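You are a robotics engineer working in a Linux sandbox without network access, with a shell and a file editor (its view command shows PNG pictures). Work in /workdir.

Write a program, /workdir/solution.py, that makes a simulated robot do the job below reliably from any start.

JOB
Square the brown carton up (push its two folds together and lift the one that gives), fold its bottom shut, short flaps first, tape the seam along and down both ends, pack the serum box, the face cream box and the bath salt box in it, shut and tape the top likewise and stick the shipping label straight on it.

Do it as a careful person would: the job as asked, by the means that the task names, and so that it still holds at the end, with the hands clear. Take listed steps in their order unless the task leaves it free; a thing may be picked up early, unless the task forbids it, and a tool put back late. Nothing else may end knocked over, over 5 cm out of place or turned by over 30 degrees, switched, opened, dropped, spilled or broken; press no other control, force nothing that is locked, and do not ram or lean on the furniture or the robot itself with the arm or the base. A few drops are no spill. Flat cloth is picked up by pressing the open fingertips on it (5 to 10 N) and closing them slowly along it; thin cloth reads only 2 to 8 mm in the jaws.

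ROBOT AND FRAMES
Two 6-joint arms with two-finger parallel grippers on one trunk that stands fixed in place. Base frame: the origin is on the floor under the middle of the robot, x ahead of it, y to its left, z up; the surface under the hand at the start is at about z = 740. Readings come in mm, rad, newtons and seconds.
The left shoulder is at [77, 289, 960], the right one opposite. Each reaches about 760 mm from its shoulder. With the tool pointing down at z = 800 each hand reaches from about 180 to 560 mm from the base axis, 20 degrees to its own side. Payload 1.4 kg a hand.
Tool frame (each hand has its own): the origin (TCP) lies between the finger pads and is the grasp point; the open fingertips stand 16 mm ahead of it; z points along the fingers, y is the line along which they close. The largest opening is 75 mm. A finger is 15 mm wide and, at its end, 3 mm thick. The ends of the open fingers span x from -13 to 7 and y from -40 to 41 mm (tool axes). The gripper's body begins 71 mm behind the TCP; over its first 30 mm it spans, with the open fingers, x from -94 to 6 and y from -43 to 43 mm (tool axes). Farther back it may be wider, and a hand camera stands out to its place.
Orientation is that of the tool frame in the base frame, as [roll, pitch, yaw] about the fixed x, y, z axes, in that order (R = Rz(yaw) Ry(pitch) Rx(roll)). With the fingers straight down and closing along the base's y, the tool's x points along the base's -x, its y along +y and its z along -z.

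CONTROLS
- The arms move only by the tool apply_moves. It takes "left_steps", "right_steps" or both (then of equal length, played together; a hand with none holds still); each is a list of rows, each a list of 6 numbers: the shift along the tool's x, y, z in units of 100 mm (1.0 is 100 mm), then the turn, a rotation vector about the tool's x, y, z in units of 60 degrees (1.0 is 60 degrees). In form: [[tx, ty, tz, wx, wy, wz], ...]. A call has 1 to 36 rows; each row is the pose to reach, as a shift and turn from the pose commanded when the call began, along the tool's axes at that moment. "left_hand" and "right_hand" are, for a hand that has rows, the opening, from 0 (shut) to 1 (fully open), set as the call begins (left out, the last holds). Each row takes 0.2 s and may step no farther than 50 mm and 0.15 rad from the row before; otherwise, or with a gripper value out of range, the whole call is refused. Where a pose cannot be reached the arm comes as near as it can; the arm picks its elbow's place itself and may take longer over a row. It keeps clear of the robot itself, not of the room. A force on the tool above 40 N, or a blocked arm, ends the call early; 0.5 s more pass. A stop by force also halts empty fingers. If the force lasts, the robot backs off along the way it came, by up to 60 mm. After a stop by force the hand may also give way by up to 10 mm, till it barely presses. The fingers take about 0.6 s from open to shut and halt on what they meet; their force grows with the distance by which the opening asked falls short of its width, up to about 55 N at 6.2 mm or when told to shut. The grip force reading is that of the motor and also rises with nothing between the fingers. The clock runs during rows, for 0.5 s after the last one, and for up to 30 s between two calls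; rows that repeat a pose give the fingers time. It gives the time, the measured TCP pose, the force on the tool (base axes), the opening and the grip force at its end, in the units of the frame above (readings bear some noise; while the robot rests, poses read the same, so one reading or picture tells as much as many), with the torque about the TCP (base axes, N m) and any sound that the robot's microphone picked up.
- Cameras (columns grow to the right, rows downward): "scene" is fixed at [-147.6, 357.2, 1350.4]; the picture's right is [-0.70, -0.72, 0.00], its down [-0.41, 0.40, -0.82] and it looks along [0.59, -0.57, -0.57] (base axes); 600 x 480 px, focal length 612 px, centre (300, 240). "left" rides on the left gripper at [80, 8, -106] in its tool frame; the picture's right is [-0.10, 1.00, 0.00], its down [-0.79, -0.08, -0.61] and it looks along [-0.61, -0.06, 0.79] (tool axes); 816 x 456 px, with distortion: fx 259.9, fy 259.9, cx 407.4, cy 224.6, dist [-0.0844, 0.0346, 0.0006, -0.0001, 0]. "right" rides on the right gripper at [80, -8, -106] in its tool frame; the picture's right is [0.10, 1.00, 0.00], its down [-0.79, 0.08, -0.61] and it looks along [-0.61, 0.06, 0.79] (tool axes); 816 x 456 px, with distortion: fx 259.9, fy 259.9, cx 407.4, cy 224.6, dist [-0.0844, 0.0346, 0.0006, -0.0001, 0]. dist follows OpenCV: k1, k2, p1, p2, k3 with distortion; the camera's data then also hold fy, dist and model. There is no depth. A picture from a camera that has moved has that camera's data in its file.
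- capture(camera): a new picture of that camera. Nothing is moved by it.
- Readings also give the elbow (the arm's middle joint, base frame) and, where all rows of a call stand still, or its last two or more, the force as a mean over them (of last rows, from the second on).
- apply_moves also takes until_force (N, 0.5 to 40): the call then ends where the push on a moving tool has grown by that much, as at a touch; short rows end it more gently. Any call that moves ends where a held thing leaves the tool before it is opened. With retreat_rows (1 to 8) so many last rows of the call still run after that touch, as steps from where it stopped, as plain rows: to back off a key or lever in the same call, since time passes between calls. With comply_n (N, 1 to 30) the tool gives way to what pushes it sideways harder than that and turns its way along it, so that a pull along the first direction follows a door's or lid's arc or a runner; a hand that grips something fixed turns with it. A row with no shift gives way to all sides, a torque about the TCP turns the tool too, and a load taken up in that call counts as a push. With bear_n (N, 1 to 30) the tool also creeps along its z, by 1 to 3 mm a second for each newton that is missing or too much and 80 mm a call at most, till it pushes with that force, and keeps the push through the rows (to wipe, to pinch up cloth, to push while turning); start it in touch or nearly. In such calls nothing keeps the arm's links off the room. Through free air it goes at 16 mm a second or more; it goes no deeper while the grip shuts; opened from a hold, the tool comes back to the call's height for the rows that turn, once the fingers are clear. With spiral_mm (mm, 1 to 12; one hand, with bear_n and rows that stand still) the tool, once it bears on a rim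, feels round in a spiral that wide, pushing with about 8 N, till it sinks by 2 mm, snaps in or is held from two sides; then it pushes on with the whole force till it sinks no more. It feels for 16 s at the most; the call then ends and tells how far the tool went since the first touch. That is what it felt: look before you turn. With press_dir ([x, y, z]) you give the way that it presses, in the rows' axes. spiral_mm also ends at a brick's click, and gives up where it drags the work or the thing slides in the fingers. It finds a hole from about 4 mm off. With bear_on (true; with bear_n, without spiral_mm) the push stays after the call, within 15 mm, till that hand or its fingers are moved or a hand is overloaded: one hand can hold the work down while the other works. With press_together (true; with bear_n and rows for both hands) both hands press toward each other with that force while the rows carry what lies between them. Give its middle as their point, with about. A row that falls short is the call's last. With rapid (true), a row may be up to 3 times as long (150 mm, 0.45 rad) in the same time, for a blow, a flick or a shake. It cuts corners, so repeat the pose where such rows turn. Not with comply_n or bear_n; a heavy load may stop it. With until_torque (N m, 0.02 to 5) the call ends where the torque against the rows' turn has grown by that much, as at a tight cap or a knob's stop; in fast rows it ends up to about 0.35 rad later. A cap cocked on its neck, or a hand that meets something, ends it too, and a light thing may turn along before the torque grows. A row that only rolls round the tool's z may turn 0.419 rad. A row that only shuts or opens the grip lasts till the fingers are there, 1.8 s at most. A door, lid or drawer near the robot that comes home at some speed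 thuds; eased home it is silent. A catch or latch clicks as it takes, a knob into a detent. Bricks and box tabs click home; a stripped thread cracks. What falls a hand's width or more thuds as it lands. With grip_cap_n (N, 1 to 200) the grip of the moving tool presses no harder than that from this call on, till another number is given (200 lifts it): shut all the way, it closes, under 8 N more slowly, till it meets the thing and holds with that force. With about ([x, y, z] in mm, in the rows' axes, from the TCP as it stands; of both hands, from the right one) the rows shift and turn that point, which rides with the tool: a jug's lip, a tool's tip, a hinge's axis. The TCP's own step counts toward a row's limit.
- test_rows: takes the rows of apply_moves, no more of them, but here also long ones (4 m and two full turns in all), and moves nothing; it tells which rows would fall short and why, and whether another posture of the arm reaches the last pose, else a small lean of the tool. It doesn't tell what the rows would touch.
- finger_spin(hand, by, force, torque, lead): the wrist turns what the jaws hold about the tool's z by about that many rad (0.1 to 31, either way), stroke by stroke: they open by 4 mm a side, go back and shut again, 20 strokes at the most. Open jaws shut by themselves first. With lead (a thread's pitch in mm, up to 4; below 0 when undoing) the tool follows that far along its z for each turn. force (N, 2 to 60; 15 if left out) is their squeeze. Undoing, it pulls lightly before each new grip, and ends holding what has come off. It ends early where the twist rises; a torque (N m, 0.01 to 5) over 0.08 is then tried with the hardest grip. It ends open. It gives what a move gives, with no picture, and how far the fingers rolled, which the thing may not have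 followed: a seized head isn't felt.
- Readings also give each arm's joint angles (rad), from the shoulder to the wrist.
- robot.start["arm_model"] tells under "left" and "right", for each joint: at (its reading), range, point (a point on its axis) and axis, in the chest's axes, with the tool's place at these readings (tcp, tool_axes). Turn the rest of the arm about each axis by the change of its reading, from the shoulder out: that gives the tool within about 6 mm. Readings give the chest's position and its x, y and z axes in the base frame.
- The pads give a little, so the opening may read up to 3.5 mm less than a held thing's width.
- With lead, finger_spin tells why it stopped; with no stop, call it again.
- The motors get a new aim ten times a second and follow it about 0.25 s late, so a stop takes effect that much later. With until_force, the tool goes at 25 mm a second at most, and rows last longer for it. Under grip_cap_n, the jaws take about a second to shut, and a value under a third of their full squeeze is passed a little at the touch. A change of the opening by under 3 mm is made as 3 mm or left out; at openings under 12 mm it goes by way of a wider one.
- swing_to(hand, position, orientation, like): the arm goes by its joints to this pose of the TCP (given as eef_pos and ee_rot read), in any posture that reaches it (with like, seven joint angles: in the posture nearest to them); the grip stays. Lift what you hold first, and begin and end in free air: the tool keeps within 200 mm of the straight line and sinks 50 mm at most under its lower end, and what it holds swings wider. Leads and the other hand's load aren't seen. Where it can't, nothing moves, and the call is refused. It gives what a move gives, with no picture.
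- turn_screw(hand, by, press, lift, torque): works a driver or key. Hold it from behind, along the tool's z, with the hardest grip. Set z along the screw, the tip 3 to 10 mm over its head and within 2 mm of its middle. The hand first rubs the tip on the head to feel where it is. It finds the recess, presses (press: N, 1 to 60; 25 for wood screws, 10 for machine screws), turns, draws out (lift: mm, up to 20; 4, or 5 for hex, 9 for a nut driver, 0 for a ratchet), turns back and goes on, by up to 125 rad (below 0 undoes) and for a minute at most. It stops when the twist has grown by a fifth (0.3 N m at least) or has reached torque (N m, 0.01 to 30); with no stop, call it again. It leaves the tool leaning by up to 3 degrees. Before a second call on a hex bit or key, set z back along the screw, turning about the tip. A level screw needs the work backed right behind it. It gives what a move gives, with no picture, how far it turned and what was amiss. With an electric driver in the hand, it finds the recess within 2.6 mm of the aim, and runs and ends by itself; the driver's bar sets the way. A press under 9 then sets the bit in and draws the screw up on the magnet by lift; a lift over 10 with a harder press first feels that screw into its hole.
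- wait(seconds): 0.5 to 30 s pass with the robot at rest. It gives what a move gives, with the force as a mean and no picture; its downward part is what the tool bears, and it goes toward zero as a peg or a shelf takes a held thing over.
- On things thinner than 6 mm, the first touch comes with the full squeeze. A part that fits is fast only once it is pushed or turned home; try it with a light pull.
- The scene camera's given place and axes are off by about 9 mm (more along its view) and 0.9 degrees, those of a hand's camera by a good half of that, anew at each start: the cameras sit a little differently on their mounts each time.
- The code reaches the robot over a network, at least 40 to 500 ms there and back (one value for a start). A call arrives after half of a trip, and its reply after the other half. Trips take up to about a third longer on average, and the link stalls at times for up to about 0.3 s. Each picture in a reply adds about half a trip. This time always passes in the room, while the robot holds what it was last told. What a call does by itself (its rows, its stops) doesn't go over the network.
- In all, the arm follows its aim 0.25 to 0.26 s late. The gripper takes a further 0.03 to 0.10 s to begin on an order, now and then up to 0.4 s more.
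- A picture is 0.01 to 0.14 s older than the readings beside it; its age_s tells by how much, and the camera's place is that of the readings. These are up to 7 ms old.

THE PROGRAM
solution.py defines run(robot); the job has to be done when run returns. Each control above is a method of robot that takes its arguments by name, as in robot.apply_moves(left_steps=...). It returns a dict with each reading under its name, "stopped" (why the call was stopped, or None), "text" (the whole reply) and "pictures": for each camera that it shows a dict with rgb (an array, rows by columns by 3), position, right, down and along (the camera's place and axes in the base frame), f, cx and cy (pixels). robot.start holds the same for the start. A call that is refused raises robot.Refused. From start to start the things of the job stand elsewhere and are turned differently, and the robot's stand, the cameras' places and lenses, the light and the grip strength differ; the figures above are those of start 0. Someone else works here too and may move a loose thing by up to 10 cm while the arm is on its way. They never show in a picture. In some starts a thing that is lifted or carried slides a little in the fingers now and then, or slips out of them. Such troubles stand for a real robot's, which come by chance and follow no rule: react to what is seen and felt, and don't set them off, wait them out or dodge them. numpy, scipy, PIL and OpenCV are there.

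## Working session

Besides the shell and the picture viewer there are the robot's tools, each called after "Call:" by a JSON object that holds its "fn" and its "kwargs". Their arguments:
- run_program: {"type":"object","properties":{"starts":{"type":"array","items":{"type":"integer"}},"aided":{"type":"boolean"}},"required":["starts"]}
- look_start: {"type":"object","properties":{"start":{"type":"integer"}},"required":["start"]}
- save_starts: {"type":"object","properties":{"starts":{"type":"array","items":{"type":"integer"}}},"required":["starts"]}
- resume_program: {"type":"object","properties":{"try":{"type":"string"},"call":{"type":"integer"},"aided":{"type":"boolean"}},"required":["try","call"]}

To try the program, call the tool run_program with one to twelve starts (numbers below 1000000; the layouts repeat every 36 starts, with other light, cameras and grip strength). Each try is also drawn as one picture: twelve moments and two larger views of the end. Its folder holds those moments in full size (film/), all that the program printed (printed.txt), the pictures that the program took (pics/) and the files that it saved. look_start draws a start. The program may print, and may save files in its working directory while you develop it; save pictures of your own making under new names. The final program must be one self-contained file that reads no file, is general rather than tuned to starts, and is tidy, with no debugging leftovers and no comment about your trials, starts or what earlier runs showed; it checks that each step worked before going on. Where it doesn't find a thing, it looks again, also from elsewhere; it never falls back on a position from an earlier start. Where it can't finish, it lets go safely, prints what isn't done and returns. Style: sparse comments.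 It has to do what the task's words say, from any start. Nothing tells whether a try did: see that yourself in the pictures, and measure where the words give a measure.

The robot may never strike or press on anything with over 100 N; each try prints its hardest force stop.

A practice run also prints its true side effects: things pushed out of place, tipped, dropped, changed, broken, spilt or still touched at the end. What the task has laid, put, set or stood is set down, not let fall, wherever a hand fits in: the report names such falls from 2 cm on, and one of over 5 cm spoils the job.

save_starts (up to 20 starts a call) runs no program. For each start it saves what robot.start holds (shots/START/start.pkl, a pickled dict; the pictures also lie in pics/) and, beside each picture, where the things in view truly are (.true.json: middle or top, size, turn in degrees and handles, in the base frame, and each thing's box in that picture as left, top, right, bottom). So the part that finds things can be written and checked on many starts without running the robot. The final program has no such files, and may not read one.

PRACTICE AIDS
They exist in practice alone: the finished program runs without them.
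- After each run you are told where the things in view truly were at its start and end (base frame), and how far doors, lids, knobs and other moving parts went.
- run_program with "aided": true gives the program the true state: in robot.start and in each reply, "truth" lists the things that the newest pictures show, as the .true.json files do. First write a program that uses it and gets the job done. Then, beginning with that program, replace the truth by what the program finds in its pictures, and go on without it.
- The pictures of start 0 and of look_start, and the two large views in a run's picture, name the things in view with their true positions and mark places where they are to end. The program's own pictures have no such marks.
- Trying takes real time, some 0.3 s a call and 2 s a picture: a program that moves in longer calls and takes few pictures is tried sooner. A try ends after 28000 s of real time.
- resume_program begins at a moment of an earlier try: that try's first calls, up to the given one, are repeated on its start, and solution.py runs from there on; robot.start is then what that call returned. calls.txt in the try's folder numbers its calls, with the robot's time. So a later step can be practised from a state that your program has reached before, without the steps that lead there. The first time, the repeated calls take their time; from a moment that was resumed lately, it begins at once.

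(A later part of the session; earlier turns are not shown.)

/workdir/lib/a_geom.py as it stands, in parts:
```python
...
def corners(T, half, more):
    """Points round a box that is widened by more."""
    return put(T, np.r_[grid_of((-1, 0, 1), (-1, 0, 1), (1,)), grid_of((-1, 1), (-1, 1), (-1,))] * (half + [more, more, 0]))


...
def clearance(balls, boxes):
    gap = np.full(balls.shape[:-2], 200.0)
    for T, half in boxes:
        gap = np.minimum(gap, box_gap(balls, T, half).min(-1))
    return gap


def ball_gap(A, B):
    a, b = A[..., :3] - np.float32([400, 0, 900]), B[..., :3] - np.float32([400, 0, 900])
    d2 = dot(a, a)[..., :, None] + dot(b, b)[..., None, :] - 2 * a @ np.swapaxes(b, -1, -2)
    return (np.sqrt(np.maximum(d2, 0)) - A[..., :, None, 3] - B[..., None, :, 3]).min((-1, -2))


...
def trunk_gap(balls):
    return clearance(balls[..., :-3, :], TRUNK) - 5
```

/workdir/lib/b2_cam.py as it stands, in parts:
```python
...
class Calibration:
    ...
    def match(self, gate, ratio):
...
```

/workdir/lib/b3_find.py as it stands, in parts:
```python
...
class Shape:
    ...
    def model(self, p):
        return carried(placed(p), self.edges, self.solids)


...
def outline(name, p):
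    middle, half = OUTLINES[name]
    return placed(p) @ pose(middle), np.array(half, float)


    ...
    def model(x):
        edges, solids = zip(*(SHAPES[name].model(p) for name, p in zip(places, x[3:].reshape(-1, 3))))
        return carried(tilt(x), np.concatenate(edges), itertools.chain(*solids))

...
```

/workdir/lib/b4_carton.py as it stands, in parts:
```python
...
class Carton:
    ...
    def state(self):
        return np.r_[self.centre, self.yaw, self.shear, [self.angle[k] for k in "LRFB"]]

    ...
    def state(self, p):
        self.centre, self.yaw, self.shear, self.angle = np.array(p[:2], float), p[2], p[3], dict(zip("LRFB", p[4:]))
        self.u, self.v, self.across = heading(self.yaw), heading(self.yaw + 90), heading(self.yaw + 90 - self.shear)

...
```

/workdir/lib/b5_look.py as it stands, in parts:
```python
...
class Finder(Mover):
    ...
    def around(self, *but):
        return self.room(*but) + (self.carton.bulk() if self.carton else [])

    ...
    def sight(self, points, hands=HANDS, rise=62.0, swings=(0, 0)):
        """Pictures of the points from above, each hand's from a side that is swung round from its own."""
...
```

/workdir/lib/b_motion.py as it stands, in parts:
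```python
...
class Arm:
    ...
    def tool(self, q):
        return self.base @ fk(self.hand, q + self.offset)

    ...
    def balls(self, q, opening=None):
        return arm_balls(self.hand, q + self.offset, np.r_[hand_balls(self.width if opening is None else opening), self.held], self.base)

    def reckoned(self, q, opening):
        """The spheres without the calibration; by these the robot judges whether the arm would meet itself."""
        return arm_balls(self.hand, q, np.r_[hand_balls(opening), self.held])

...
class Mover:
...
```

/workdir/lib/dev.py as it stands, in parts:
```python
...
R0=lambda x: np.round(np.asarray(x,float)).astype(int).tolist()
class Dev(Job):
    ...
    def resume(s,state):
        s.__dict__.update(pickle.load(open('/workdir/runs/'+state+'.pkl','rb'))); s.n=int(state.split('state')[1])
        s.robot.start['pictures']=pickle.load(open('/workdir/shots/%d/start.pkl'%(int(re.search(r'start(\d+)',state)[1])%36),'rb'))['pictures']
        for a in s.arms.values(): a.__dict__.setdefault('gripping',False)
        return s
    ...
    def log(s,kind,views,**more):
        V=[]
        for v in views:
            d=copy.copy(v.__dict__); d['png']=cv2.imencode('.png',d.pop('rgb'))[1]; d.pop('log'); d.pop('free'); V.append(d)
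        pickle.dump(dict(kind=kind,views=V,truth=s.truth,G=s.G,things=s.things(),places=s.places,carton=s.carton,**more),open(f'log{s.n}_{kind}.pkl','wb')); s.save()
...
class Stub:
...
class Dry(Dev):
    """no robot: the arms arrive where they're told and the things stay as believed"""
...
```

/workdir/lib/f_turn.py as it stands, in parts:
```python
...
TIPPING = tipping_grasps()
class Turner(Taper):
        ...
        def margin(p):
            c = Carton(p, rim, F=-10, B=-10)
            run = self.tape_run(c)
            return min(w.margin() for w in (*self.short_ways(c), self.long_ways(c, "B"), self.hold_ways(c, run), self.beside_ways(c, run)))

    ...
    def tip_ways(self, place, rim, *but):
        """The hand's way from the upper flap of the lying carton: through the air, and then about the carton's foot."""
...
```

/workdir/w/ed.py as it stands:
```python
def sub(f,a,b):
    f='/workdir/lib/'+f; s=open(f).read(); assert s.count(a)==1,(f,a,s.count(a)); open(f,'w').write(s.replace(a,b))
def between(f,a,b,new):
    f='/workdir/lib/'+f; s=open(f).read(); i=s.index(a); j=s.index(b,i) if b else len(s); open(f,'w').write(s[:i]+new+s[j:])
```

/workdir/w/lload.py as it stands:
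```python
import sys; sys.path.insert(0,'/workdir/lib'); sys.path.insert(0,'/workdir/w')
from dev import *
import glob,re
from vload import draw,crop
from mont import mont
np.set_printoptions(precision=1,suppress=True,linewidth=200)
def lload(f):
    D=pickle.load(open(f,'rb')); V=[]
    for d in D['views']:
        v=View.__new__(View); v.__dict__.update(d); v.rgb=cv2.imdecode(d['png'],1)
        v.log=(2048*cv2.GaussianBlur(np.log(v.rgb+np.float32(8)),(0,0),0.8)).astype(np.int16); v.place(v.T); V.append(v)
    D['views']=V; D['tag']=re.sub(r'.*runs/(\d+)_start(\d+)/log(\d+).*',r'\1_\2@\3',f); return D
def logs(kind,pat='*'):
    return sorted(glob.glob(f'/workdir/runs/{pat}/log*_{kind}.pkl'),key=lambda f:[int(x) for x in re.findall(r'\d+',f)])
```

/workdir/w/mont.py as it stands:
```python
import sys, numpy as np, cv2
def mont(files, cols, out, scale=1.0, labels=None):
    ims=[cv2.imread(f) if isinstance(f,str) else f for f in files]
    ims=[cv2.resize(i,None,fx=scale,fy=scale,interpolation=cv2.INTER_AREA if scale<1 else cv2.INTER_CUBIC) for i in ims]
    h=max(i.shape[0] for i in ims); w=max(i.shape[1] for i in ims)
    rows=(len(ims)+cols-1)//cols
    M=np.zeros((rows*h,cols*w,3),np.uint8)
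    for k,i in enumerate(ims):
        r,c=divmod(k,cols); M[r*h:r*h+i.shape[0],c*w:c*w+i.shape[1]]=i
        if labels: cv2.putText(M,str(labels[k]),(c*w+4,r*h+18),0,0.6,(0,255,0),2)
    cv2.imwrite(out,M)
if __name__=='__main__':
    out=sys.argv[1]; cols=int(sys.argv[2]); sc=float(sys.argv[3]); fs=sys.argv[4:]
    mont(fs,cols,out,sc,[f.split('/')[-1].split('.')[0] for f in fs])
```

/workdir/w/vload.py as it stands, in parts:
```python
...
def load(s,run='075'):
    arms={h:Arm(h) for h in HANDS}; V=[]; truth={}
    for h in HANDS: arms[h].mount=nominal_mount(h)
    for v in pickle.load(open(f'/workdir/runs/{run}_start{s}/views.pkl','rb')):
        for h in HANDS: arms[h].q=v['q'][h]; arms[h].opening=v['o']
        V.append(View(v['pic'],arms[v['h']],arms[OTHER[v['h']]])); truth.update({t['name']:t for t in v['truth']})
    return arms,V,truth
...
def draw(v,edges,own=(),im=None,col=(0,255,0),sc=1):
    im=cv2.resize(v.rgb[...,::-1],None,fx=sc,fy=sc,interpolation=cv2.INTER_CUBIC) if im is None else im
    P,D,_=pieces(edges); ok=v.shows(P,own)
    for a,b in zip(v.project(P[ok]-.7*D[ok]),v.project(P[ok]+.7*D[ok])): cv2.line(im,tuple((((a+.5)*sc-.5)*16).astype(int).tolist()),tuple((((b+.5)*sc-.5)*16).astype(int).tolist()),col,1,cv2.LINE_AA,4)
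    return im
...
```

View /workdir/w/a.png

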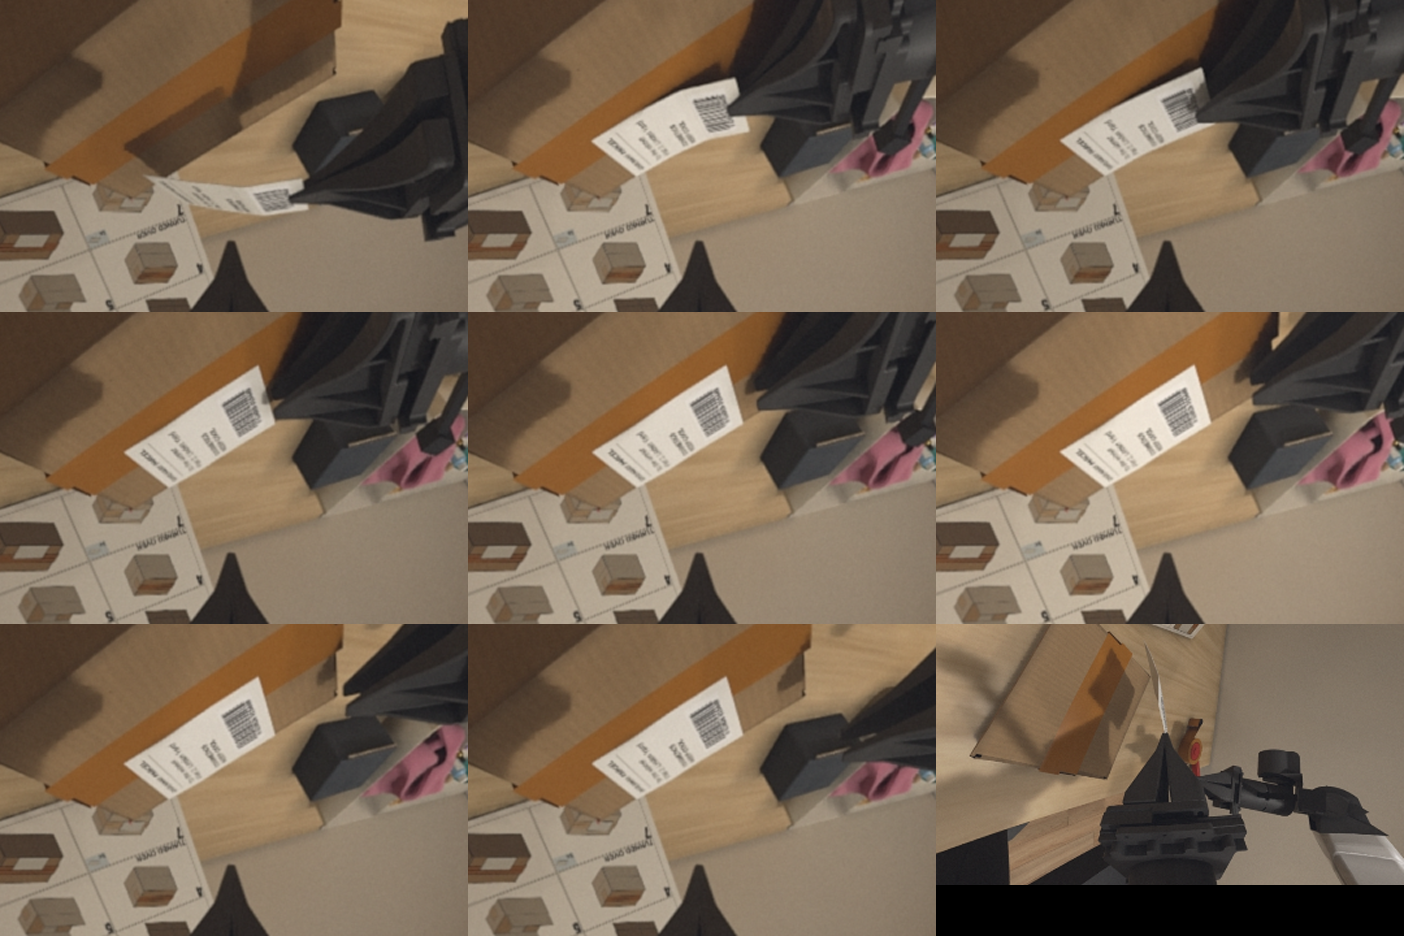

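```bash
cd /workdir; cat lib/b3_find.py; cat w/vload.py | head -40
```

```text
from b2_cam import *


# ---------------------------------------------------------------- finding things

TINTS = dict(teal=(-0.72, 0.2), pink=(0.16, 0.33), yellow=(-0.04, -0.47), white=(-0.15, 0.22), red=(0.69, 0.2))


def placed(p, z=TABLE):
    p = np.asarray(p, float)
    return pose(p[..., :3] * [1, 1, 0] + z * Z, rot(Z, p[..., 2]))


def loop(points):
    return np.stack([points, np.roll(points, 1, 0)], 1)


def rectangle(x0, x1, y0, y1, z):
    return loop(np.array([[x0, y0, z], [x1, y0, z], [x1, y1, z], [x0, y1, z]], float))


def circle(x, y, z, radius):
    return loop([x, y, z] + radius / 0.987 * heading(np.arange(0, 360, 22.5)))


def block(x0, x1, y0, y1, z0, z1):
    """The edges and the solid of a cuboid."""
    top, foot = rectangle(x0, x1, y0, y1, z1), rectangle(x0, x1, y0, y1, z0)
    low, high = np.array([x0, y0, z0]), np.array([x1, y1, z1])
    return np.r_[top, np.stack([top[:, 0], foot[:, 0]], 1), foot], box((low + high) / 2, np.eye(3), (high - low) / 2 - 0.5)


def patch(tint, weight, xs, ys, z):
    return [(tint, weight / len(xs) / len(ys), x, y, z) for x in xs for y in ys]


def carried(T, edges, solids):
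    return put(T, edges), [(T @ S, half) for S, half in solids]


class Shape:
    """A rigid thing on the table: its edges, its solids and its coloured patches. Its state is (x, y, yaw)."""

    spread = np.array([30.0, 30, 20])

    def __init__(self, edges, solids=(), patches=(), period=360, look=None):
        self.edges, self.solids, self.patches, self.period, self.look = np.array(edges, float), solids, patches, period, look

    def model(self, p):
        return carried(placed(p), self.edges, self.solids)


def pieces(edges, counts=None):
    """Edges cut into pieces: their middles, their half vectors, and how many each edge gave."""
    way = edges[:, 1] - edges[:, 0]
    counts = np.ceil(np.linalg.norm(way, axis=1) / 22).astype(int) if counts is None else counts
    edge = np.repeat(np.arange(len(edges)), counts)
    at = (np.arange(len(edge)) - (np.cumsum(counts) - counts)[edge] + 0.5) / counts[edge]
    return edges[edge, 0] + at[:, None] * way[edge], (way / counts[:, None] / 2)[edge], counts


def fit(views, model, p, spread, solids=(), reaches=(12, 8, 5, 3.5), faint=0.0):
    """Moves a model's edges onto those in the pictures that are more than faint. Gives its state, the share that was found, and their number."""
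    start = p = np.array(p, float)
    counts = pieces(model(p)[0])[2]
    for reach in reaches:
        edges, own = model(p)
        P, D, _ = pieces(edges, counts)
        moved = np.array([pieces(model(p + 0.01 * e)[0], counts)[0] for e in np.diag(spread)])
        rows = []
        for v in views:
            seen = v.shows(P, solids, own)
            if seen.any():
                at, normal, worth = v.edges_near(P[seen], D[seen], reach)
                mm = np.linalg.norm(P[seen] - v.eye, axis=1) / v.K[0, 0]
                miss = dot(v.project(P[seen]) - at, normal) * mm
                slope = (dot(v.project(moved[:, seen]) - at, normal) * mm - miss) / 0.01
                rows.append(np.c_[miss, np.maximum(worth - faint, 0), np.hypot(0.7 * mm, 1.0), slope.T])
        if not rows:
            return start, 0.0, 0
        rows = np.concatenate(rows)
        (miss, worth, noise), J, step = rows[:, :3].T, rows[:, 3:], np.zeros(len(p))
        for _ in range(5):
            weight = worth / noise ** 2 / (1 + ((miss + J @ step) / (0.3 * reach)) ** 2) ** 2
            step = -np.linalg.solve(J.T * weight @ J + np.eye(len(p)), J.T @ (weight * miss) + (p - start) / spread)
        p = p + step * spread
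    found = np.minimum(worth / 0.4, 1) * np.exp(-0.5 * ((miss + J @ step) / noise) ** 2)
    return p, found.mean(), len(found)


def top_view(views, xs, ys, z, tints=()):
    """Means over the views, on a level plane: each tint's likelihood, and the edges as (cos, sin) of twice their angle."""
    total, count = 0.0, 0.0
    for v in views:
        colour, valid = v.from_above(xs, ys, z)
        gx, gy = np.gradient(colour, axis=(0, 1))
        strength = np.sqrt(dot(gx, gx) + dot(gy, gy))
        layers = [k / (strength + 1e-3) / (strength + 0.04) for k in (dot(gx, gx) - dot(gy, gy), 2 * dot(gx, gy))]
        for tint in tints:
            off = np.maximum(colour[..., 2] + 0.8, 0) / 2 if tint == "dark" else np.linalg.norm(colour[..., :2] - np.float32(TINTS[tint]), axis=-1)
            layers.append(np.exp(-0.5 * (off / 0.13) ** 2))
        total, count = total + np.array(layers) * valid, count + valid
    return [cv2.GaussianBlur(k.astype(np.float32), (0, 0), 1.5) for k in total / (count + 0.3)]


def search(views, shape, p, span, turn, best=3):
    """The likeliest states of a shape within span mm (in x and y) and turn degrees of p."""
    edges, solids = shape.model(p)
    P, D, _ = pieces(put(inv(placed(p)), edges))
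    level = np.abs(unit(D)[:, 2]) < 0.1
    if isinstance(shape, Shape):
        level &= P[:, 2] > P[:, 2].max() - 12
    else:
        level &= np.any([v.shows(put(placed(p), P), solids) for v in views], 0)
    P, normal = P[level], np.arctan2(D[level, 0], -D[level, 1])
    tints = sorted({t[0] for t in shape.patches})
    spots = np.r_[P, np.reshape([t[2:] for t in shape.patches], (-1, 3))]
    heights = spots[:, 2].max() - 10 * np.round((spots[:, 2].max() - spots[:, 2]) / 10 - 0.25)
    res, size = 2.5, np.linalg.norm(spots[:, :2], axis=1).max(initial=0)
    border, (nx, ny) = int(size / res) + 2, (np.broadcast_to(span, 2) / res).astype(int)
    xs, ys = (p[i] + res * np.arange(-n - border, n + border + 1) for i, n in enumerate((nx, ny)))
    maps = {z: top_view(views, xs, ys, TABLE + z, tints) for z in set(heights)}
    turn = min(turn, shape.period / 2)
    yaws = p[2] + np.linspace(-turn, turn, 2 * int(np.radians(turn) * size / 7) + 3)
    score = np.zeros((len(yaws), 2 * nx + 1, 2 * ny + 1), np.float16)
    for k, yaw in enumerate(yaws):
        cells = np.round(spots @ rot(Z, yaw).T / res).astype(int) + border
        terms = [[(0, np.cos(a) / len(P)), (1, np.sin(a) / len(P))] for a in 2 * (normal + np.radians(yaw))]
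        terms += [[(2 + tints.index(t[0]), t[1])] for t in shape.patches]
        score[k] = sum(np.float32(weight) * maps[z][layer][i:i + 2 * nx + 1, j:j + 2 * ny + 1]
                       for (i, j, _), z, term in zip(cells, heights, terms) for layer, weight in term)
    found = []
    for _ in range(best):
        k, i, j = np.unravel_index(score.argmax(), score.shape)
        found.append((np.r_[xs[i + border], ys[j + border], yaws[k], p[3:]], float(score[k, i, j])))
        score[np.abs(wrap(yaws - yaws[k], shape.period)) < 12, max(i - 5, 0):i + 6, max(j - 5, 0):j + 7] = -1
    return found


SIZES = {"serum box": np.array([110.0, 38, 38]), "bath salt box": np.array([85.0, 50, 32]), "face cream box": np.array([56.0, 56, 41])}


def box_shape(name, tint):
    a, b, h = SIZES[name] * [0.5, 0.5, 1]
    edges, solid = block(-a, a, -b, b, 0, h)
    patches = patch(tint, 1, np.linspace(6 - a, a - 6, 6), np.linspace(6 - b, b - 6, 4), h)
    patches += patch(tint, -0.5, [-a - 22, a + 22], [-b, 0, b], h) + patch(tint, -0.5, [-a, 0, a], [-b - 22, b + 22], h)
    return Shape(edges, [solid], patches, 90 if a == b else 180, "tint")


def flat_shape():
    edges = [[[260, -50, 12], [260, 50, 12]], [[-110, -50, 5], [-110, 50, 5]]]
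    for s in (-1, 1):
        edges += [[[44, 126 * s, 12], [256, 126 * s, 12]], [[-106, 122 * s, 5], [36, 122 * s, 11]], [[43, 55 * s, 12], [43, 124 * s, 12]],
                  [[37, 55 * s, 11], [37, 120 * s, 11]], [[257, 55 * s, 12], [257, 124 * s, 12]], [[-107, 55 * s, 5], [-107, 120 * s, 5]]]
    return Shape(edges)


def gun_shape():
    edges, solid = block(-152, -32.5, -28.5, -6, 12.5, 45.5)
    patches = patch("red", 0.6, [18, 37, 56], [-11, 8, 27], 52) + patch("red", 0.6, range(-145, -35, 15), [-25, -9], 29)
    return Shape(np.r_[circle(37.3, 7.8, 52, 37), circle(37.3, 7.8, 52, 54), edges], [solid],
                 patches + patch("red", -0.5, range(-145, -35, 15), [-45, 11], 29), 360, "tint")


def label_shape(z=75, dark=0.3):
    """Its x points from the free end into the dark feeder."""
    patches = patch("white", 1 - dark, range(-50, 51, 20), [-33, -11, 11, 33], z) + patch("dark", dark, range(-15, 16, 15), [-48, 48], z)
    return Shape(rectangle(-57, 57, -38, 38, z), [], patches, 180, "plain")


SHAPES = {"flat carton": flat_shape(), "gun": gun_shape(), "label": label_shape(), "serum box": box_shape("serum box", "teal"),
          "bath salt box": box_shape("bath salt box", "yellow"), "face cream box": box_shape("face cream box", "pink")}

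SURVEY = np.radians([[-18, 8, 90, 77, 88, -18], [48, -7, 147, 45, 145, -54], [15, 44, 69, 69, 125, -108], [19, 2, 125, 33, 59, -100],
                     [-53, 3, 141, 49, 27, 103], [5, 43, 74, 64, 55, 109], [27, -7, 155, -26, 88, 99], [3, 14, 80, 64, 91, 3],
                     [28, 17, 79, 73, 96, 28]])
OUTLINES = {"flat carton": ([75, 0, 6], [185, 126, 6]), "gun": ([0, 0, 28], [155, 65, 28]), "label": ([14, 0, 38], [74, 60, 38]),
            **{name: (size * Z / 2, size / 2) for name, size in SIZES.items()}}


def outline(name, p):
    middle, half = OUTLINES[name]
    return placed(p) @ pose(middle), np.array(half, float)


def find(views, name, near, span, turn, solids=()):
    """A thing's state, and how well the pictures bear it out."""
    shape = SHAPES[name]
    plain = [v.filtered(shape.look) for v in views]
    p, score = search(views if shape.look == "tint" else plain, shape, np.array(near, float), span, turn, 1)[0]
    p, share, count = max((fit(plain, shape.model, p + d * Z, shape.spread, solids, (10, 7, 5, 3.5)) for d in (0, -4, 4)), key=lambda f: f[1])
    if name == "label":
        p[2] = wrap(p[2], 180)
    return p, share, count, score


def balance(views):
    """Takes each camera's colour of the table."""
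    xs, ys = np.arange(300, 700, 10.0), np.arange(-500, 200, 10.0)
    for arm in {v.arm for v in views}:
        seen = [colour[valid] for colour, valid in (v.from_above(xs, ys, TABLE) for v in views if v.arm is arm)]
        red, blue, green = np.median([np.median(c, 0) for c in seen if len(c) > 100], 0)
        arm.wood = arm.wood + np.float32([red + green, green, blue + green])


def levelling(views, places):
    """The move of the whole calibration that puts the things on a level table at its height."""
    tilt = lambda x: pose([450, -150, TABLE + x[0]], rot(X, x[1]) @ rot(Y, x[2])) @ pose([-450, 150, -TABLE])

    def model(x):
        edges, solids = zip(*(SHAPES[name].model(p) for name, p in zip(places, x[3:].reshape(-1, 3))))
        return carried(tilt(x), np.concatenate(edges), itertools.chain(*solids))

    x = fit(views, model, np.r_[0, 0, 0, np.ravel(list(places.values()))], np.r_[8, 0.6, 0.6, [10] * 3 * len(places)], (), (10, 7, 5, 3.5, 3.5))[0]
    return inv(tilt(x))


def straightness(layer):
    """For each row of a layer, its greatest mean along a line that is nearly that row."""
    rows, columns = np.indices(layer.shape)
    lines = (np.stack([columns, rows + k * (columns - columns.mean())], -1) for k in np.linspace(-0.06, 0.06, 25))
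    return np.max([pick_pixels(layer, line).mean(1) for line in lines], 0)


def table_edges(views):
    """The x of the table's edge toward the robot, and the y of its right edge, where a wall may stand."""
    xs, ys = np.arange(120, 380, 2.0), np.arange(-600, 300, 2.0)
    front = xs[straightness(top_view(views, xs, ys, TABLE)[0]).argmax()]
    xs, ys = np.arange(front + 20, 650, 3.0), np.arange(-980, -750, 3.0)
    score = straightness(-top_view(views, xs, ys, TABLE)[0].T.copy())
    trace('side', int(100 * score.max()), ys[score.argmax()])  #D
    return front, ys[score.argmax() if score.max() > 0.16 else 0]


def clutter(views, cloud, known, edge):
    """Boxes round whatever else stands on the table."""
    res = 5.0
    xs, ys = np.arange(edge + 20, 1000, res), np.arange(-750, 600, res)
    tiles = [v.from_above(xs, ys, TABLE + 10, [(T, half * [1.1, 1.1, 2.2]) for T, half in known]) for v in views]
    odd = sum(valid * (np.linalg.norm(c[..., :2], axis=-1) > 0.13) for c, valid in tiles) / (sum(valid for _, valid in tiles) + 1) > 0.55
    cells = np.stack(np.broadcast_arrays(xs[:, None], ys[None], TABLE + 5, 25.0), -1)[..., None, :]
    odd = cv2.morphologyEx((odd & (clearance(cells, known) > 0)).astype(np.uint8), cv2.MORPH_OPEN, np.ones((3, 3)))
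    count, labels = cv2.connectedComponents(cv2.morphologyEx(odd, cv2.MORPH_CLOSE, np.ones((5, 5))))
    boxes = []
    for k in range(1, count):
        if (labels == k).sum() * res ** 2 > 9000:
            (x, y), size, yaw = cv2.minAreaRect(cells[labels == k][:, 0, :2].astype(np.float32))
            T, half = box([x, y, TABLE], rot(Z, yaw), np.r_[np.array(size) / 2 + 5, 400])
            P = cloud[box_gap(np.c_[cloud, 0 * cloud[:, 0]], T, half) < 0] - TABLE * Z
            boxes.append((T, np.r_[half[:2], 90]))
            if len(P) > 20:
                lean, top = np.clip(np.polyfit(P[:, 2], P[:, 0], 1)[0], 0, 0.5), 1.3 * np.percentile(P[:, 2], 90)
                boxes += [(shifted(T, lean * low * X), np.r_[half[:2], min(low + 70, top)]) for low in np.arange(90, top, 70)]
    return boxes
import sys; sys.path.insert(0,'/workdir/lib'); sys.path.insert(0,'/workdir/w')
from b2_cam import *
import pickle,time
from mont import mont
np.set_printoptions(precision=2,suppress=True,linewidth=190)
STARTS=(0,1,3,4,6,9,11,17,22,23,30,32)
def load(s,run='075'):
    arms={h:Arm(h) for h in HANDS}; V=[]; truth={}
    for h in HANDS: arms[h].mount=nominal_mount(h)
    for v in pickle.load(open(f'/workdir/runs/{run}_start{s}/views.pkl','rb')):
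        for h in HANDS: arms[h].q=v['q'][h]; arms[h].opening=v['o']
        V.append(View(v['pic'],arms[v['h']],arms[OTHER[v['h']]])); truth.update({t['name']:t for t in v['truth']})
    return arms,V,truth
def loadcal(s):
    arms,V,tr=load(s); c=Calibration.__new__(Calibration); c.views=V; c.x,c.i,c.j,c.a,c.b,c.miss=pickle.load(open(f'/tmp/cal{s}.pkl','rb'))
    for h in HANDS: arms[h].base,arms[h].offset,arms[h].mount=c.arm_model(h,c.x)
    for v,T in zip(V,c.poses(c.x)): v.place(T)
    return arms,V,tr,c
from b3_find import *
def draw(v,edges,own=(),im=None,col=(0,255,0),sc=1):
    im=cv2.resize(v.rgb[...,::-1],None,fx=sc,fy=sc,interpolation=cv2.INTER_CUBIC) if im is None else im
    P,D,_=pieces(edges); ok=v.shows(P,own)
    for a,b in zip(v.project(P[ok]-.7*D[ok]),v.project(P[ok]+.7*D[ok])): cv2.line(im,tuple((((a+.5)*sc-.5)*16).astype(int).tolist()),tuple((((b+.5)*sc-.5)*16).astype(int).tolist()),col,1,cv2.LINE_AA,4)
    return im
def crop(v,edges,own=(),size=260):
    uv=v.project(edges.reshape(-1,3)); lo,hi=uv.min(0),uv.max(0); sc=float(np.clip(size/((hi-lo).max()+20),.4,4)); im=draw(v,edges,own,sc=sc)
    return cv2.getRectSubPix(im,(size,size),tuple((np.clip((lo+hi)/2,0,[816,456])*sc).tolist()))
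def truthp(tr):
    T={n:np.r_[tr[n]['centre'][:2],tr[n]['yaw']] for n in SIZES}
    for a,b,d in(('flat carton','brown carton',0),('gun','red tape gun',0),('label','shipping label',90)):
        if b in tr: T[a]=np.r_[tr[b]['centre'][:2],tr[b]['yaw']+d]
    return T
def aligned(s):
    """calibrated views in the truth's frame"""
    arms,V,tr,c=loadcal(s); D=pickle.load(open(f'/tmp/found{s}.pkl','rb')); T=D['T']; N=[n for n in T if n!='gun']
    A=np.array([D['F'][n][0][:2] for n in N]); Bt=np.array([T[n][:2] for n in N]); a,b=A-A.mean(0),Bt-Bt.mean(0)
    th=np.degrees(np.arctan2((a[:,0]*b[:,1]-a[:,1]*b[:,0]).sum(),(a*b).sum()))
    G=pose(np.r_[Bt.mean(0),0],rot(Z,th))@pose(np.r_[-A.mean(0),0]); balance(V); cloud=c.apply(G@D['L'])
    return arms,V,T,cloud
```

```bash
cd /workdir; grep -hE "spot (bath|face|serum)[a-z ]* 50 " runs/09[345]_*/log.txt | sed 's/.*spot //; s/ box 50//; s/, /,/g' | awk '{print}' | python -c "
import sys,re,numpy as np
L=[]
for l in sys.stdin:
    m=re.match(r'(\D+) \[(.*?)\] err (\[.*?\]|None) \[(.*)\]',l)
    if m[3]=='None': print('noerr',l.strip()); continue
    e=eval(m[3]); k=eval(m[4]); L.append((np.hypot(*e[:2]),m[1],e,k))
print(len(L))
for d,n,e,k in sorted(L,key=lambda x:x[3][2])[:30]: print(n,e,k)
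print('big err'); [print(n,e,k) for d,n,e,k in L if d>9 or abs(e[2])>6]
"
```

```text
187
bath salt [3, 1, 0] (0.87, 18.0, 0.06)
face cream [-52, 14, -13] (0.4, 21.0, 0.13)
bath salt [-11, -67, -6] (0.42, 24.0, 0.14)
bath salt [-15, -54, -11] (0.39, 18.0, 0.18)
bath salt [-42, -19, -13] (0.43, 18.0, 0.18)
bath salt [-31, -44, -9] (0.42, 23.0, 0.21)
serum [-62, 30, -4] (0.47, 16.0, 0.23)
bath salt [-16, -23, 13] (0.5, 24.0, 0.23)
bath salt [-43, -29, -7] (0.46, 24.0, 0.24)
bath salt [-16, -32, 0] (0.4, 18.0, 0.26)
bath salt [28, 43, 3] (0.4, 23.0, 0.29)
bath salt [3, -3, 1] (0.81, 18.0, 0.45)
bath salt [-1, -2, 0] (0.93, 18.0, 0.51)
bath salt [2, -4, 1] (0.91, 18.0, 0.55)
bath salt [1, -5, -1] (0.88, 19.0, 0.55)
bath salt [-1, -2, 0] (0.74, 19.0, 0.57)
bath salt [-2, -1, 2] (0.83, 18.0, 0.57)
serum [2, -6, 0] (0.87, 25.0, 0.59)
bath salt [1, 2, 0] (0.94, 18.0, 0.62)
bath salt [3, -5, -1] (0.96, 18.0, 0.63)
bath salt [1, -4, 0] (0.86, 18.0, 0.63)
bath salt [1, -1, 0] (0.92, 18.0, 0.63)
serum [2, -2, 0] (0.77, 18.0, 0.63)
serum [0, -2, 0] (0.97, 20.0, 0.63)
bath salt [0, -4, 0] (0.66, 19.0, 0.64)
bath salt [-1, 0, 0] (0.95, 18.0, 0.64)
serum [0, 0, 0] (0.82, 19.0, 0.64)
serum [0, 1, 0] (0.87, 21.0, 0.65)
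serum [1, -5, 0] (0.94, 18.0, 0.66)
serum [-1, -3, 1] (0.94, 18.0, 0.66)
big err
serum [-62, 30, -4] (0.47, 16.0, 0.23)
bath salt [-3, 16, 2] (0.88, 15.0, 0.86)
bath salt [28, 43, 3] (0.4, 23.0, 0.29)
bath salt [-16, -32, 0] (0.4, 18.0, 0.26)
bath salt [-19, -31, 0] (0.88, 18.0, 1.0)
bath salt [-43, -29, -7] (0.46, 24.0, 0.24)
bath salt [-15, -54, -11] (0.39, 18.0, 0.18)
bath salt [-31, -44, -9] (0.42, 23.0, 0.21)
bath salt [-42, -19, -13] (0.43, 18.0, 0.18)
bath salt [-11, -67, -6] (0.42, 24.0, 0.14)
bath salt [-16, -23, 13] (0.5, 24.0, 0.23)
face cream [-52, 14, -13] (0.4, 21.0, 0.13)
```

```bash
cd /workdir/w; cat > t_51.py <<'EOF'
from lload import *
D=lload('/workdir/runs/095_start51/log255_spot.pkl'); v=D['views'][0]
j=Dev(Stub()).resume('095_start51/state255'); print({k:R0(p) for k,p in j.places.items()},D['true'],R0(j.left.at[:3,3]),j.left.at[:3,2],j.left.width,j.right.width,R0(j.right.at[:3,3]))
sh=SHAPES['face cream box']
im=draw(v,sh.model(D['true'])[0]); im=draw(v,sh.model(D['p'])[0],im=im,col=(0,0,255))
D2=lload('/workdir/runs/095_start35/log49_spot.pkl')
cv2.imwrite('a.png',np.vstack([im,D2['views'][0].rgb[...,::-1]]))
name='face cream box'
d=Dry(Stub()).resume('095_start51/state255')
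pts=corners(*outline(name, d.places[name]), 130 / 3)
try: d.sight(pts,HANDS,68,(0,0))
except Failed as e: print(e)
print(clearance(j.left.balls(j.left.q),j.around()))
EOF
python t_51.py
```

```text
{'label': [672, -2, -4], 'serum box': [420, 50, -13], 'face cream box': [558, 144, -5], 'gun': [403, -680, 21]} [557.7 142.8 -94.9] [520, 147, 816] [ 0.7 -0.1 -0.7] 75 0 [297, -379, 979]
    way left l:reac3.8,trun16.2,othe6.9,room2.2
    way right r:reac1.6,trun5.9,othe1.0,room2.2
    CURVE short 84 travel sight <module>
no free way for the arm
21.694913864135742
```

View /workdir/w/a.png

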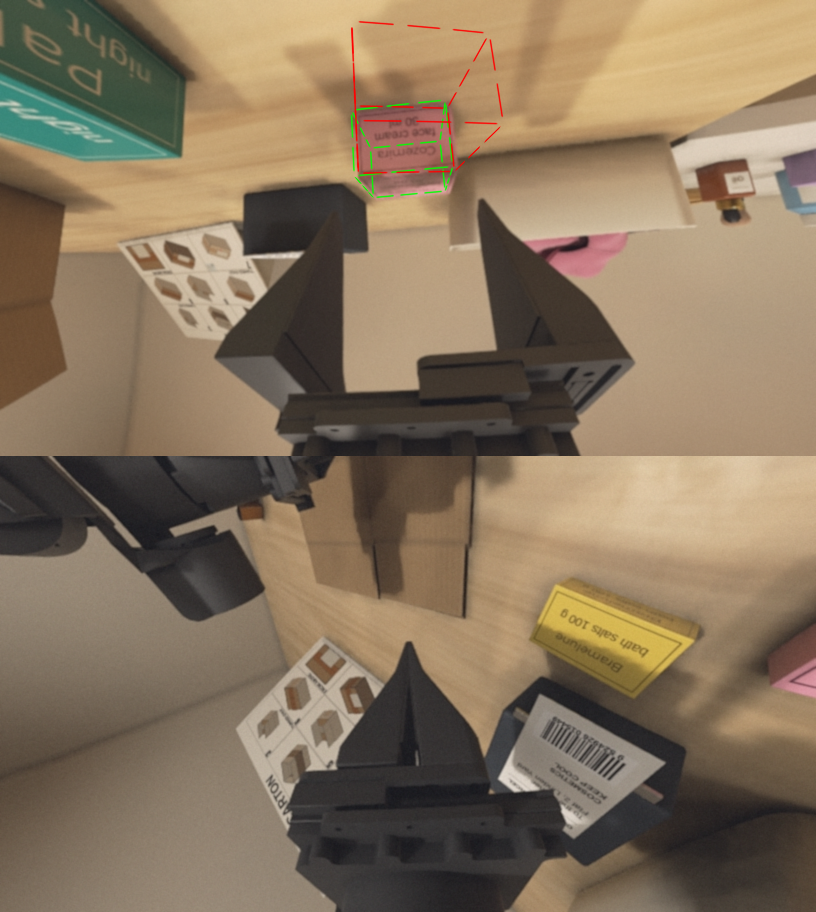

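```bash
cd /workdir/w; cat > t_51.py <<'EOF'
from lload import *
name='face cream box'
class D2(Dry):
    def curve(s,arm,goal,boxes,other,opening,margin=25.):
        Q,short=Mover.curve(s,arm,goal,boxes,other,opening,margin)
        own=arm.reckoned(Q,opening)
        print(arm.hand,other is not None,round(float(short)),R0(np.degrees(arm.aim)),R0(np.degrees(goal)),R0(arm.tool(goal)[:3,3]))
        print('  box',R0(clearance(arm.balls(Q,opening),boxes))); print('  trunk',R0(trunk_gap(own)))
        if other is not None: print('  other',R0(ball_gap(own,other)))
        return Q,short
    def travel(s,*a,**k):
        print('travel',list(k)); return super().travel(*a,**k)
d=D2(Stub()).resume('095_start51/state255')
pts=corners(*outline(name, d.places[name]), 130 / 3)
try: d.sight(pts,HANDS,68,(0,0))
except Failed as e: print(e)
print([(R0(T[:3,3]),R0(h)) for T,h in d.around()])
EOF
python t_51.py
```

```text
    way left l:reac3.8,trun16.2,othe6.9,room2.2
    way right r:reac1.6,trun5.9,othe1.0,room2.2
travel ['left', 'right']
left False 0 [21, 32, 113, -8, 99, 13] [33, 34, 92, 18, 111, -69] [545, 109, 901]
  box [23, 23, 23, 23, 24, 24, 25, 26, 28, 29, 31, 33, 36, 38, 41, 44, 48, 49, 49, 51, 54, 58, 63, 68, 74]
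  trunk [177, 179, 181, 183, 185, 187, 189, 191, 193, 195, 195, 195, 195, 195, 195, 195, 195, 195, 195, 195, 195, 195, 195, 195, 195]
right False 4 [-18, -5, 108, 67, 86, -17] [64, 80, 49, -22, 153, -78] [474, 176, 860]
  box [138, 119, 98, 75, 52, 37, 31, 29, 27, 25, 22, 21, 29, 43, 47, 44, 35, 27, 26, 41, 66, 73, 80, 86, 79]
  trunk [66, 81, 100, 121, 145, 169, 194, 195, 195, 195, 195, 195, 195, 195, 195, 195, 195, 195, 195, 195, 177, 153, 128, 100, 71]
travel ['left']
left True 0 [21, 32, 113, -8, 99, 13] [33, 34, 92, 18, 111, -69] [545, 109, 901]
  box [23, 23, 23, 23, 24, 24, 25, 26, 28, 29, 31, 33, 36, 38, 41, 44, 48, 49, 49, 51, 54, 58, 63, 68, 74]
  trunk [177, 179, 181, 183, 185, 187, 189, 191, 193, 195, 195, 195, 195, 195, 195, 195, 195, 195, 195, 195, 195, 195, 195, 195, 195]
  other [455, 451, 447, 442, 438, 433, 429, 424, 420, 415, 411, 406, 402, 397, 392, 388, 383, 378, 374, 369, 365, 360, 355, 351, 346]
travel ['right']
right True 84 [-18, -5, 108, 67, 86, -17] [64, 80, 49, -22, 153, -78] [474, 176, 860]
  box [138, 161, 188, 200, 200, 200, 200, 200, 200, 200, 200, 200, 200, 200, 200, 200, 200, 200, 200, 200, 200, 200, 200, 186, 79]
  trunk [66, 85, 108, 133, 159, 158, 135, 112, 93, 78, 71, 69, 67, 67, 69, 71, 75, 81, 95, 125, 165, 195, 195, 161, 71]
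  other [346, 362, 376, 389, 402, 415, 423, 429, 437, 446, 456, 465, 474, 480, 480, 473, 457, 430, 389, 330, 250, 147, 22, -24, 78]
no free way for the arm
[([600, 0, 690], [450, 1200, 50]), ([812, 377, 740], [222, 192, 90]), ([812, 377, 740], [222, 192, 126]), ([919, -383, 740], [117, 214, 90]), ([962, -383, 740], [117, 214, 160]), ([995, -383, 740], [117, 214, 230]), ([1029, -383, 740], [117, 214, 300]), ([500, -1047, 900], [800, 100, 700]), ([685, -3, 778], [74, 60, 38]), ([420, 50, 759], [55, 19, 19]), ([558, 144, 760], [28, 28, 20]), ([403, -680, 768], [155, 65, 28]), ([477, -232, 828], [114, 78, 88]), ([393, -146, 876], [38, 73, 2]), ([559, -317, 876], [38, 73, 2]), ([419, -293, 880], [38, 110, 2]), ([536, -170, 879], [38, 110, 2])]
```

```bash
cd /workdir/w; cat > t_tip.py <<'EOF'
from lload import *
out=[]
for f in logs('track','09[345]_*'):
    st=re.sub(r'.*runs/(.*)/log(\d+).*',r'\1/state\2',f)
    D=pickle.load(open(f,'rb'))
    if not isinstance(D['found'],Lying) or D['marks'][0]<.4: continue
    j=Dev(Stub()).resume(st); c=j.carton=D['found']; j.places.pop('flat carton',0)
    w=j.tip_ways(c.state[:3],c.rim); out.append(f"{st[:11].replace('start','')} {int(c.rim)} f{TIPPING[w.index[0]][0]:.0f} {w.margin():.1f}")
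print(' | '.join(out))
EOF
python t_tip.py; cat > e2.py <<'EOF'
from ed import *
between('f_turn.py','        for roll, bend, share, lift in','            x, y, yaw = start','''        sag = 0.2 * first
        for roll, bend, share, lift in ((0, 0, 0, 0), (0, 0.7 * first, 0, 0), (first + 2 - sag / 2, sag / 2, 0.1, 22), (38, 1.25 * sag, 0.6, 32),
                                        (58 - sag, sag, 0.9, 26), (75 - sag, sag, 1, 12), (82 - sag / 2, sag / 2 - 4, 1, -1), (90, -10, 1, -1)):
''')
EOF
python e2.py; echo; python t_tip.py
```

```text
093_3/ 917 f46 1.3 | 093_3/ 843 f34 1.5 | 093_4/ 917 f46 0.9 | 093_4/ 843 f46 1.4 | 093_7/ 917 f46 1.7 | 093_7/ 843 f34 1.2 | 093_8/ 917 f24 0.9 | 093_8/ 843 f46 1.1 | 093_8/ 843 f46 1.1 | 093_9/ 917 f34 1.0 | 093_9/ 843 f46 1.9 | 093_23 917 f46 0.9 | 093_23 843 f34 1.1 | 093_30 917 f24 0.7 | 093_30 843 f34 1.2 | 093_42 917 f46 1.0 | 093_42 843 f34 1.4 | 093_42 843 f34 1.3 | 093_49 917 f46 0.8 | 093_49 843 f46 1.6 | 093_52 917 f46 1.3 | 093_52 843 f46 1.8 | 093_58 917 f46 1.1 | 093_58 843 f46 1.7 | 094_10 917 f24 0.9 | 094_10 843 f46 1.6 | 094_12 917 f34 1.0 | 094_12 917 f34 1.1 | 094_12 843 f34 1.3 | 094_15 917 f46 1.6 | 094_15 843 f46 1.9 | 094_18 917 f34 1.0 | 094_18 843 f46 1.9 | 094_19 917 f46 0.8 | 094_19 843 f34 1.3 | 094_20 917 f46 0.9 | 094_20 843 f34 1.6 | 094_21 917 f34 1.1 | 094_21 843 f34 1.3 | 094_24 917 f34 0.6 | 094_24 843 f34 1.3 | 094_25 917 f46 0.6 | 094_25 843 f34 1.3 | 094_26 917 f46 1.2 | 094_26 843 f16 1.3 | 094_28 917 f34 0.7 | 094_28 843 f24 1.2 | 094_29 917 f46 0.5 | 095_5/ 917 f34 0.3 | 095_5/ 843 f46 1.3 | 095_5/ 843 f46 1.4 | 095_31 917 f46 0.9 | 095_31 843 f34 1.5 | 095_33 917 f16 0.7 | 095_33 843 f34 1.2 | 095_34 917 f46 1.2 | 095_34 843 f34 1.4 | 095_38 917 f46 1.1 | 095_38 843 f46 1.3 | 095_40 917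 f46 0.9 | 095_46 917 f24 0.7 | 095_46 843 f46 1.7 | 095_51 917 f46 1.6 | 095_51 843 f34 1.3 | 095_59 917 f46 0.7 | 095_59 843 f46 1.4 | 095_65 917 f46 0.4 | 095_78 917 f46 1.0 | 095_78 843 f34 1.2

093_3/ 917 f46 1.3 | 093_3/ 843 f34 1.5 | 093_4/ 917 f46 0.8 | 093_4/ 843 f46 1.4 | 093_7/ 917 f46 1.7 | 093_7/ 843 f34 1.2 | 093_8/ 917 f24 0.8 | 093_8/ 843 f46 1.1 | 093_8/ 843 f46 1.1 | 093_9/ 917 f34 1.0 | 093_9/ 843 f46 1.9 | 093_23 917 f46 0.9 | 093_23 843 f34 1.1 | 093_30 917 f34 0.7 | 093_30 843 f34 1.2 | 093_42 917 f46 1.0 | 093_42 843 f34 1.3 | 093_42 843 f34 1.3 | 093_49 917 f46 0.9 | 093_49 843 f46 1.6 | 093_52 917 f46 1.3 | 093_52 843 f46 1.8 | 093_58 917 f46 1.1 | 093_58 843 f46 1.7 | 094_10 917 f24 0.8 | 094_10 843 f46 1.6 | 094_12 917 f34 1.0 | 094_12 917 f34 1.1 | 094_12 843 f34 1.3 | 094_15 917 f46 1.6 | 094_15 843 f46 1.9 | 094_18 917 f34 1.0 | 094_18 843 f46 1.9 | 094_19 917 f46 0.8 | 094_19 843 f34 1.3 | 094_20 917 f46 0.9 | 094_20 843 f34 1.6 | 094_21 917 f34 1.1 | 094_21 843 f34 1.3 | 094_24 917 f34 0.4 | 094_24 843 f34 1.3 | 094_25 917 f46 0.6 | 094_25 843 f34 1.3 | 094_26 917 f46 1.2 | 094_26 843 f16 1.3 | 094_28 917 f34 0.6 | 094_28 843 f24 1.2 | 094_29 917 f46 0.5 | 095_5/ 917 f46 0.6 | 095_5/ 843 f46 1.3 | 095_5/ 843 f46 1.4 | 095_31 917 f46 0.9 | 095_31 843 f34 1.5 | 095_33 917 f16 0.6 | 095_33 843 f34 1.2 | 095_34 917 f46 1.2 | 095_34 843 f34 1.4 | 095_38 917 f46 1.1 | 095_38 843 f46 1.3 | 095_40 917 f46 1.0 | 095_46 917 f24 0.6 | 095_46 843 f46 1.7 | 095_51 917 f46 1.6 | 095_51 843 f34 1.3 | 095_59 917 f46 0.7 | 095_59 843 f46 1.4 | 095_65 917 f46 0.4 | 095_78 917 f46 1.0 | 095_78 843 f34 1.2
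```

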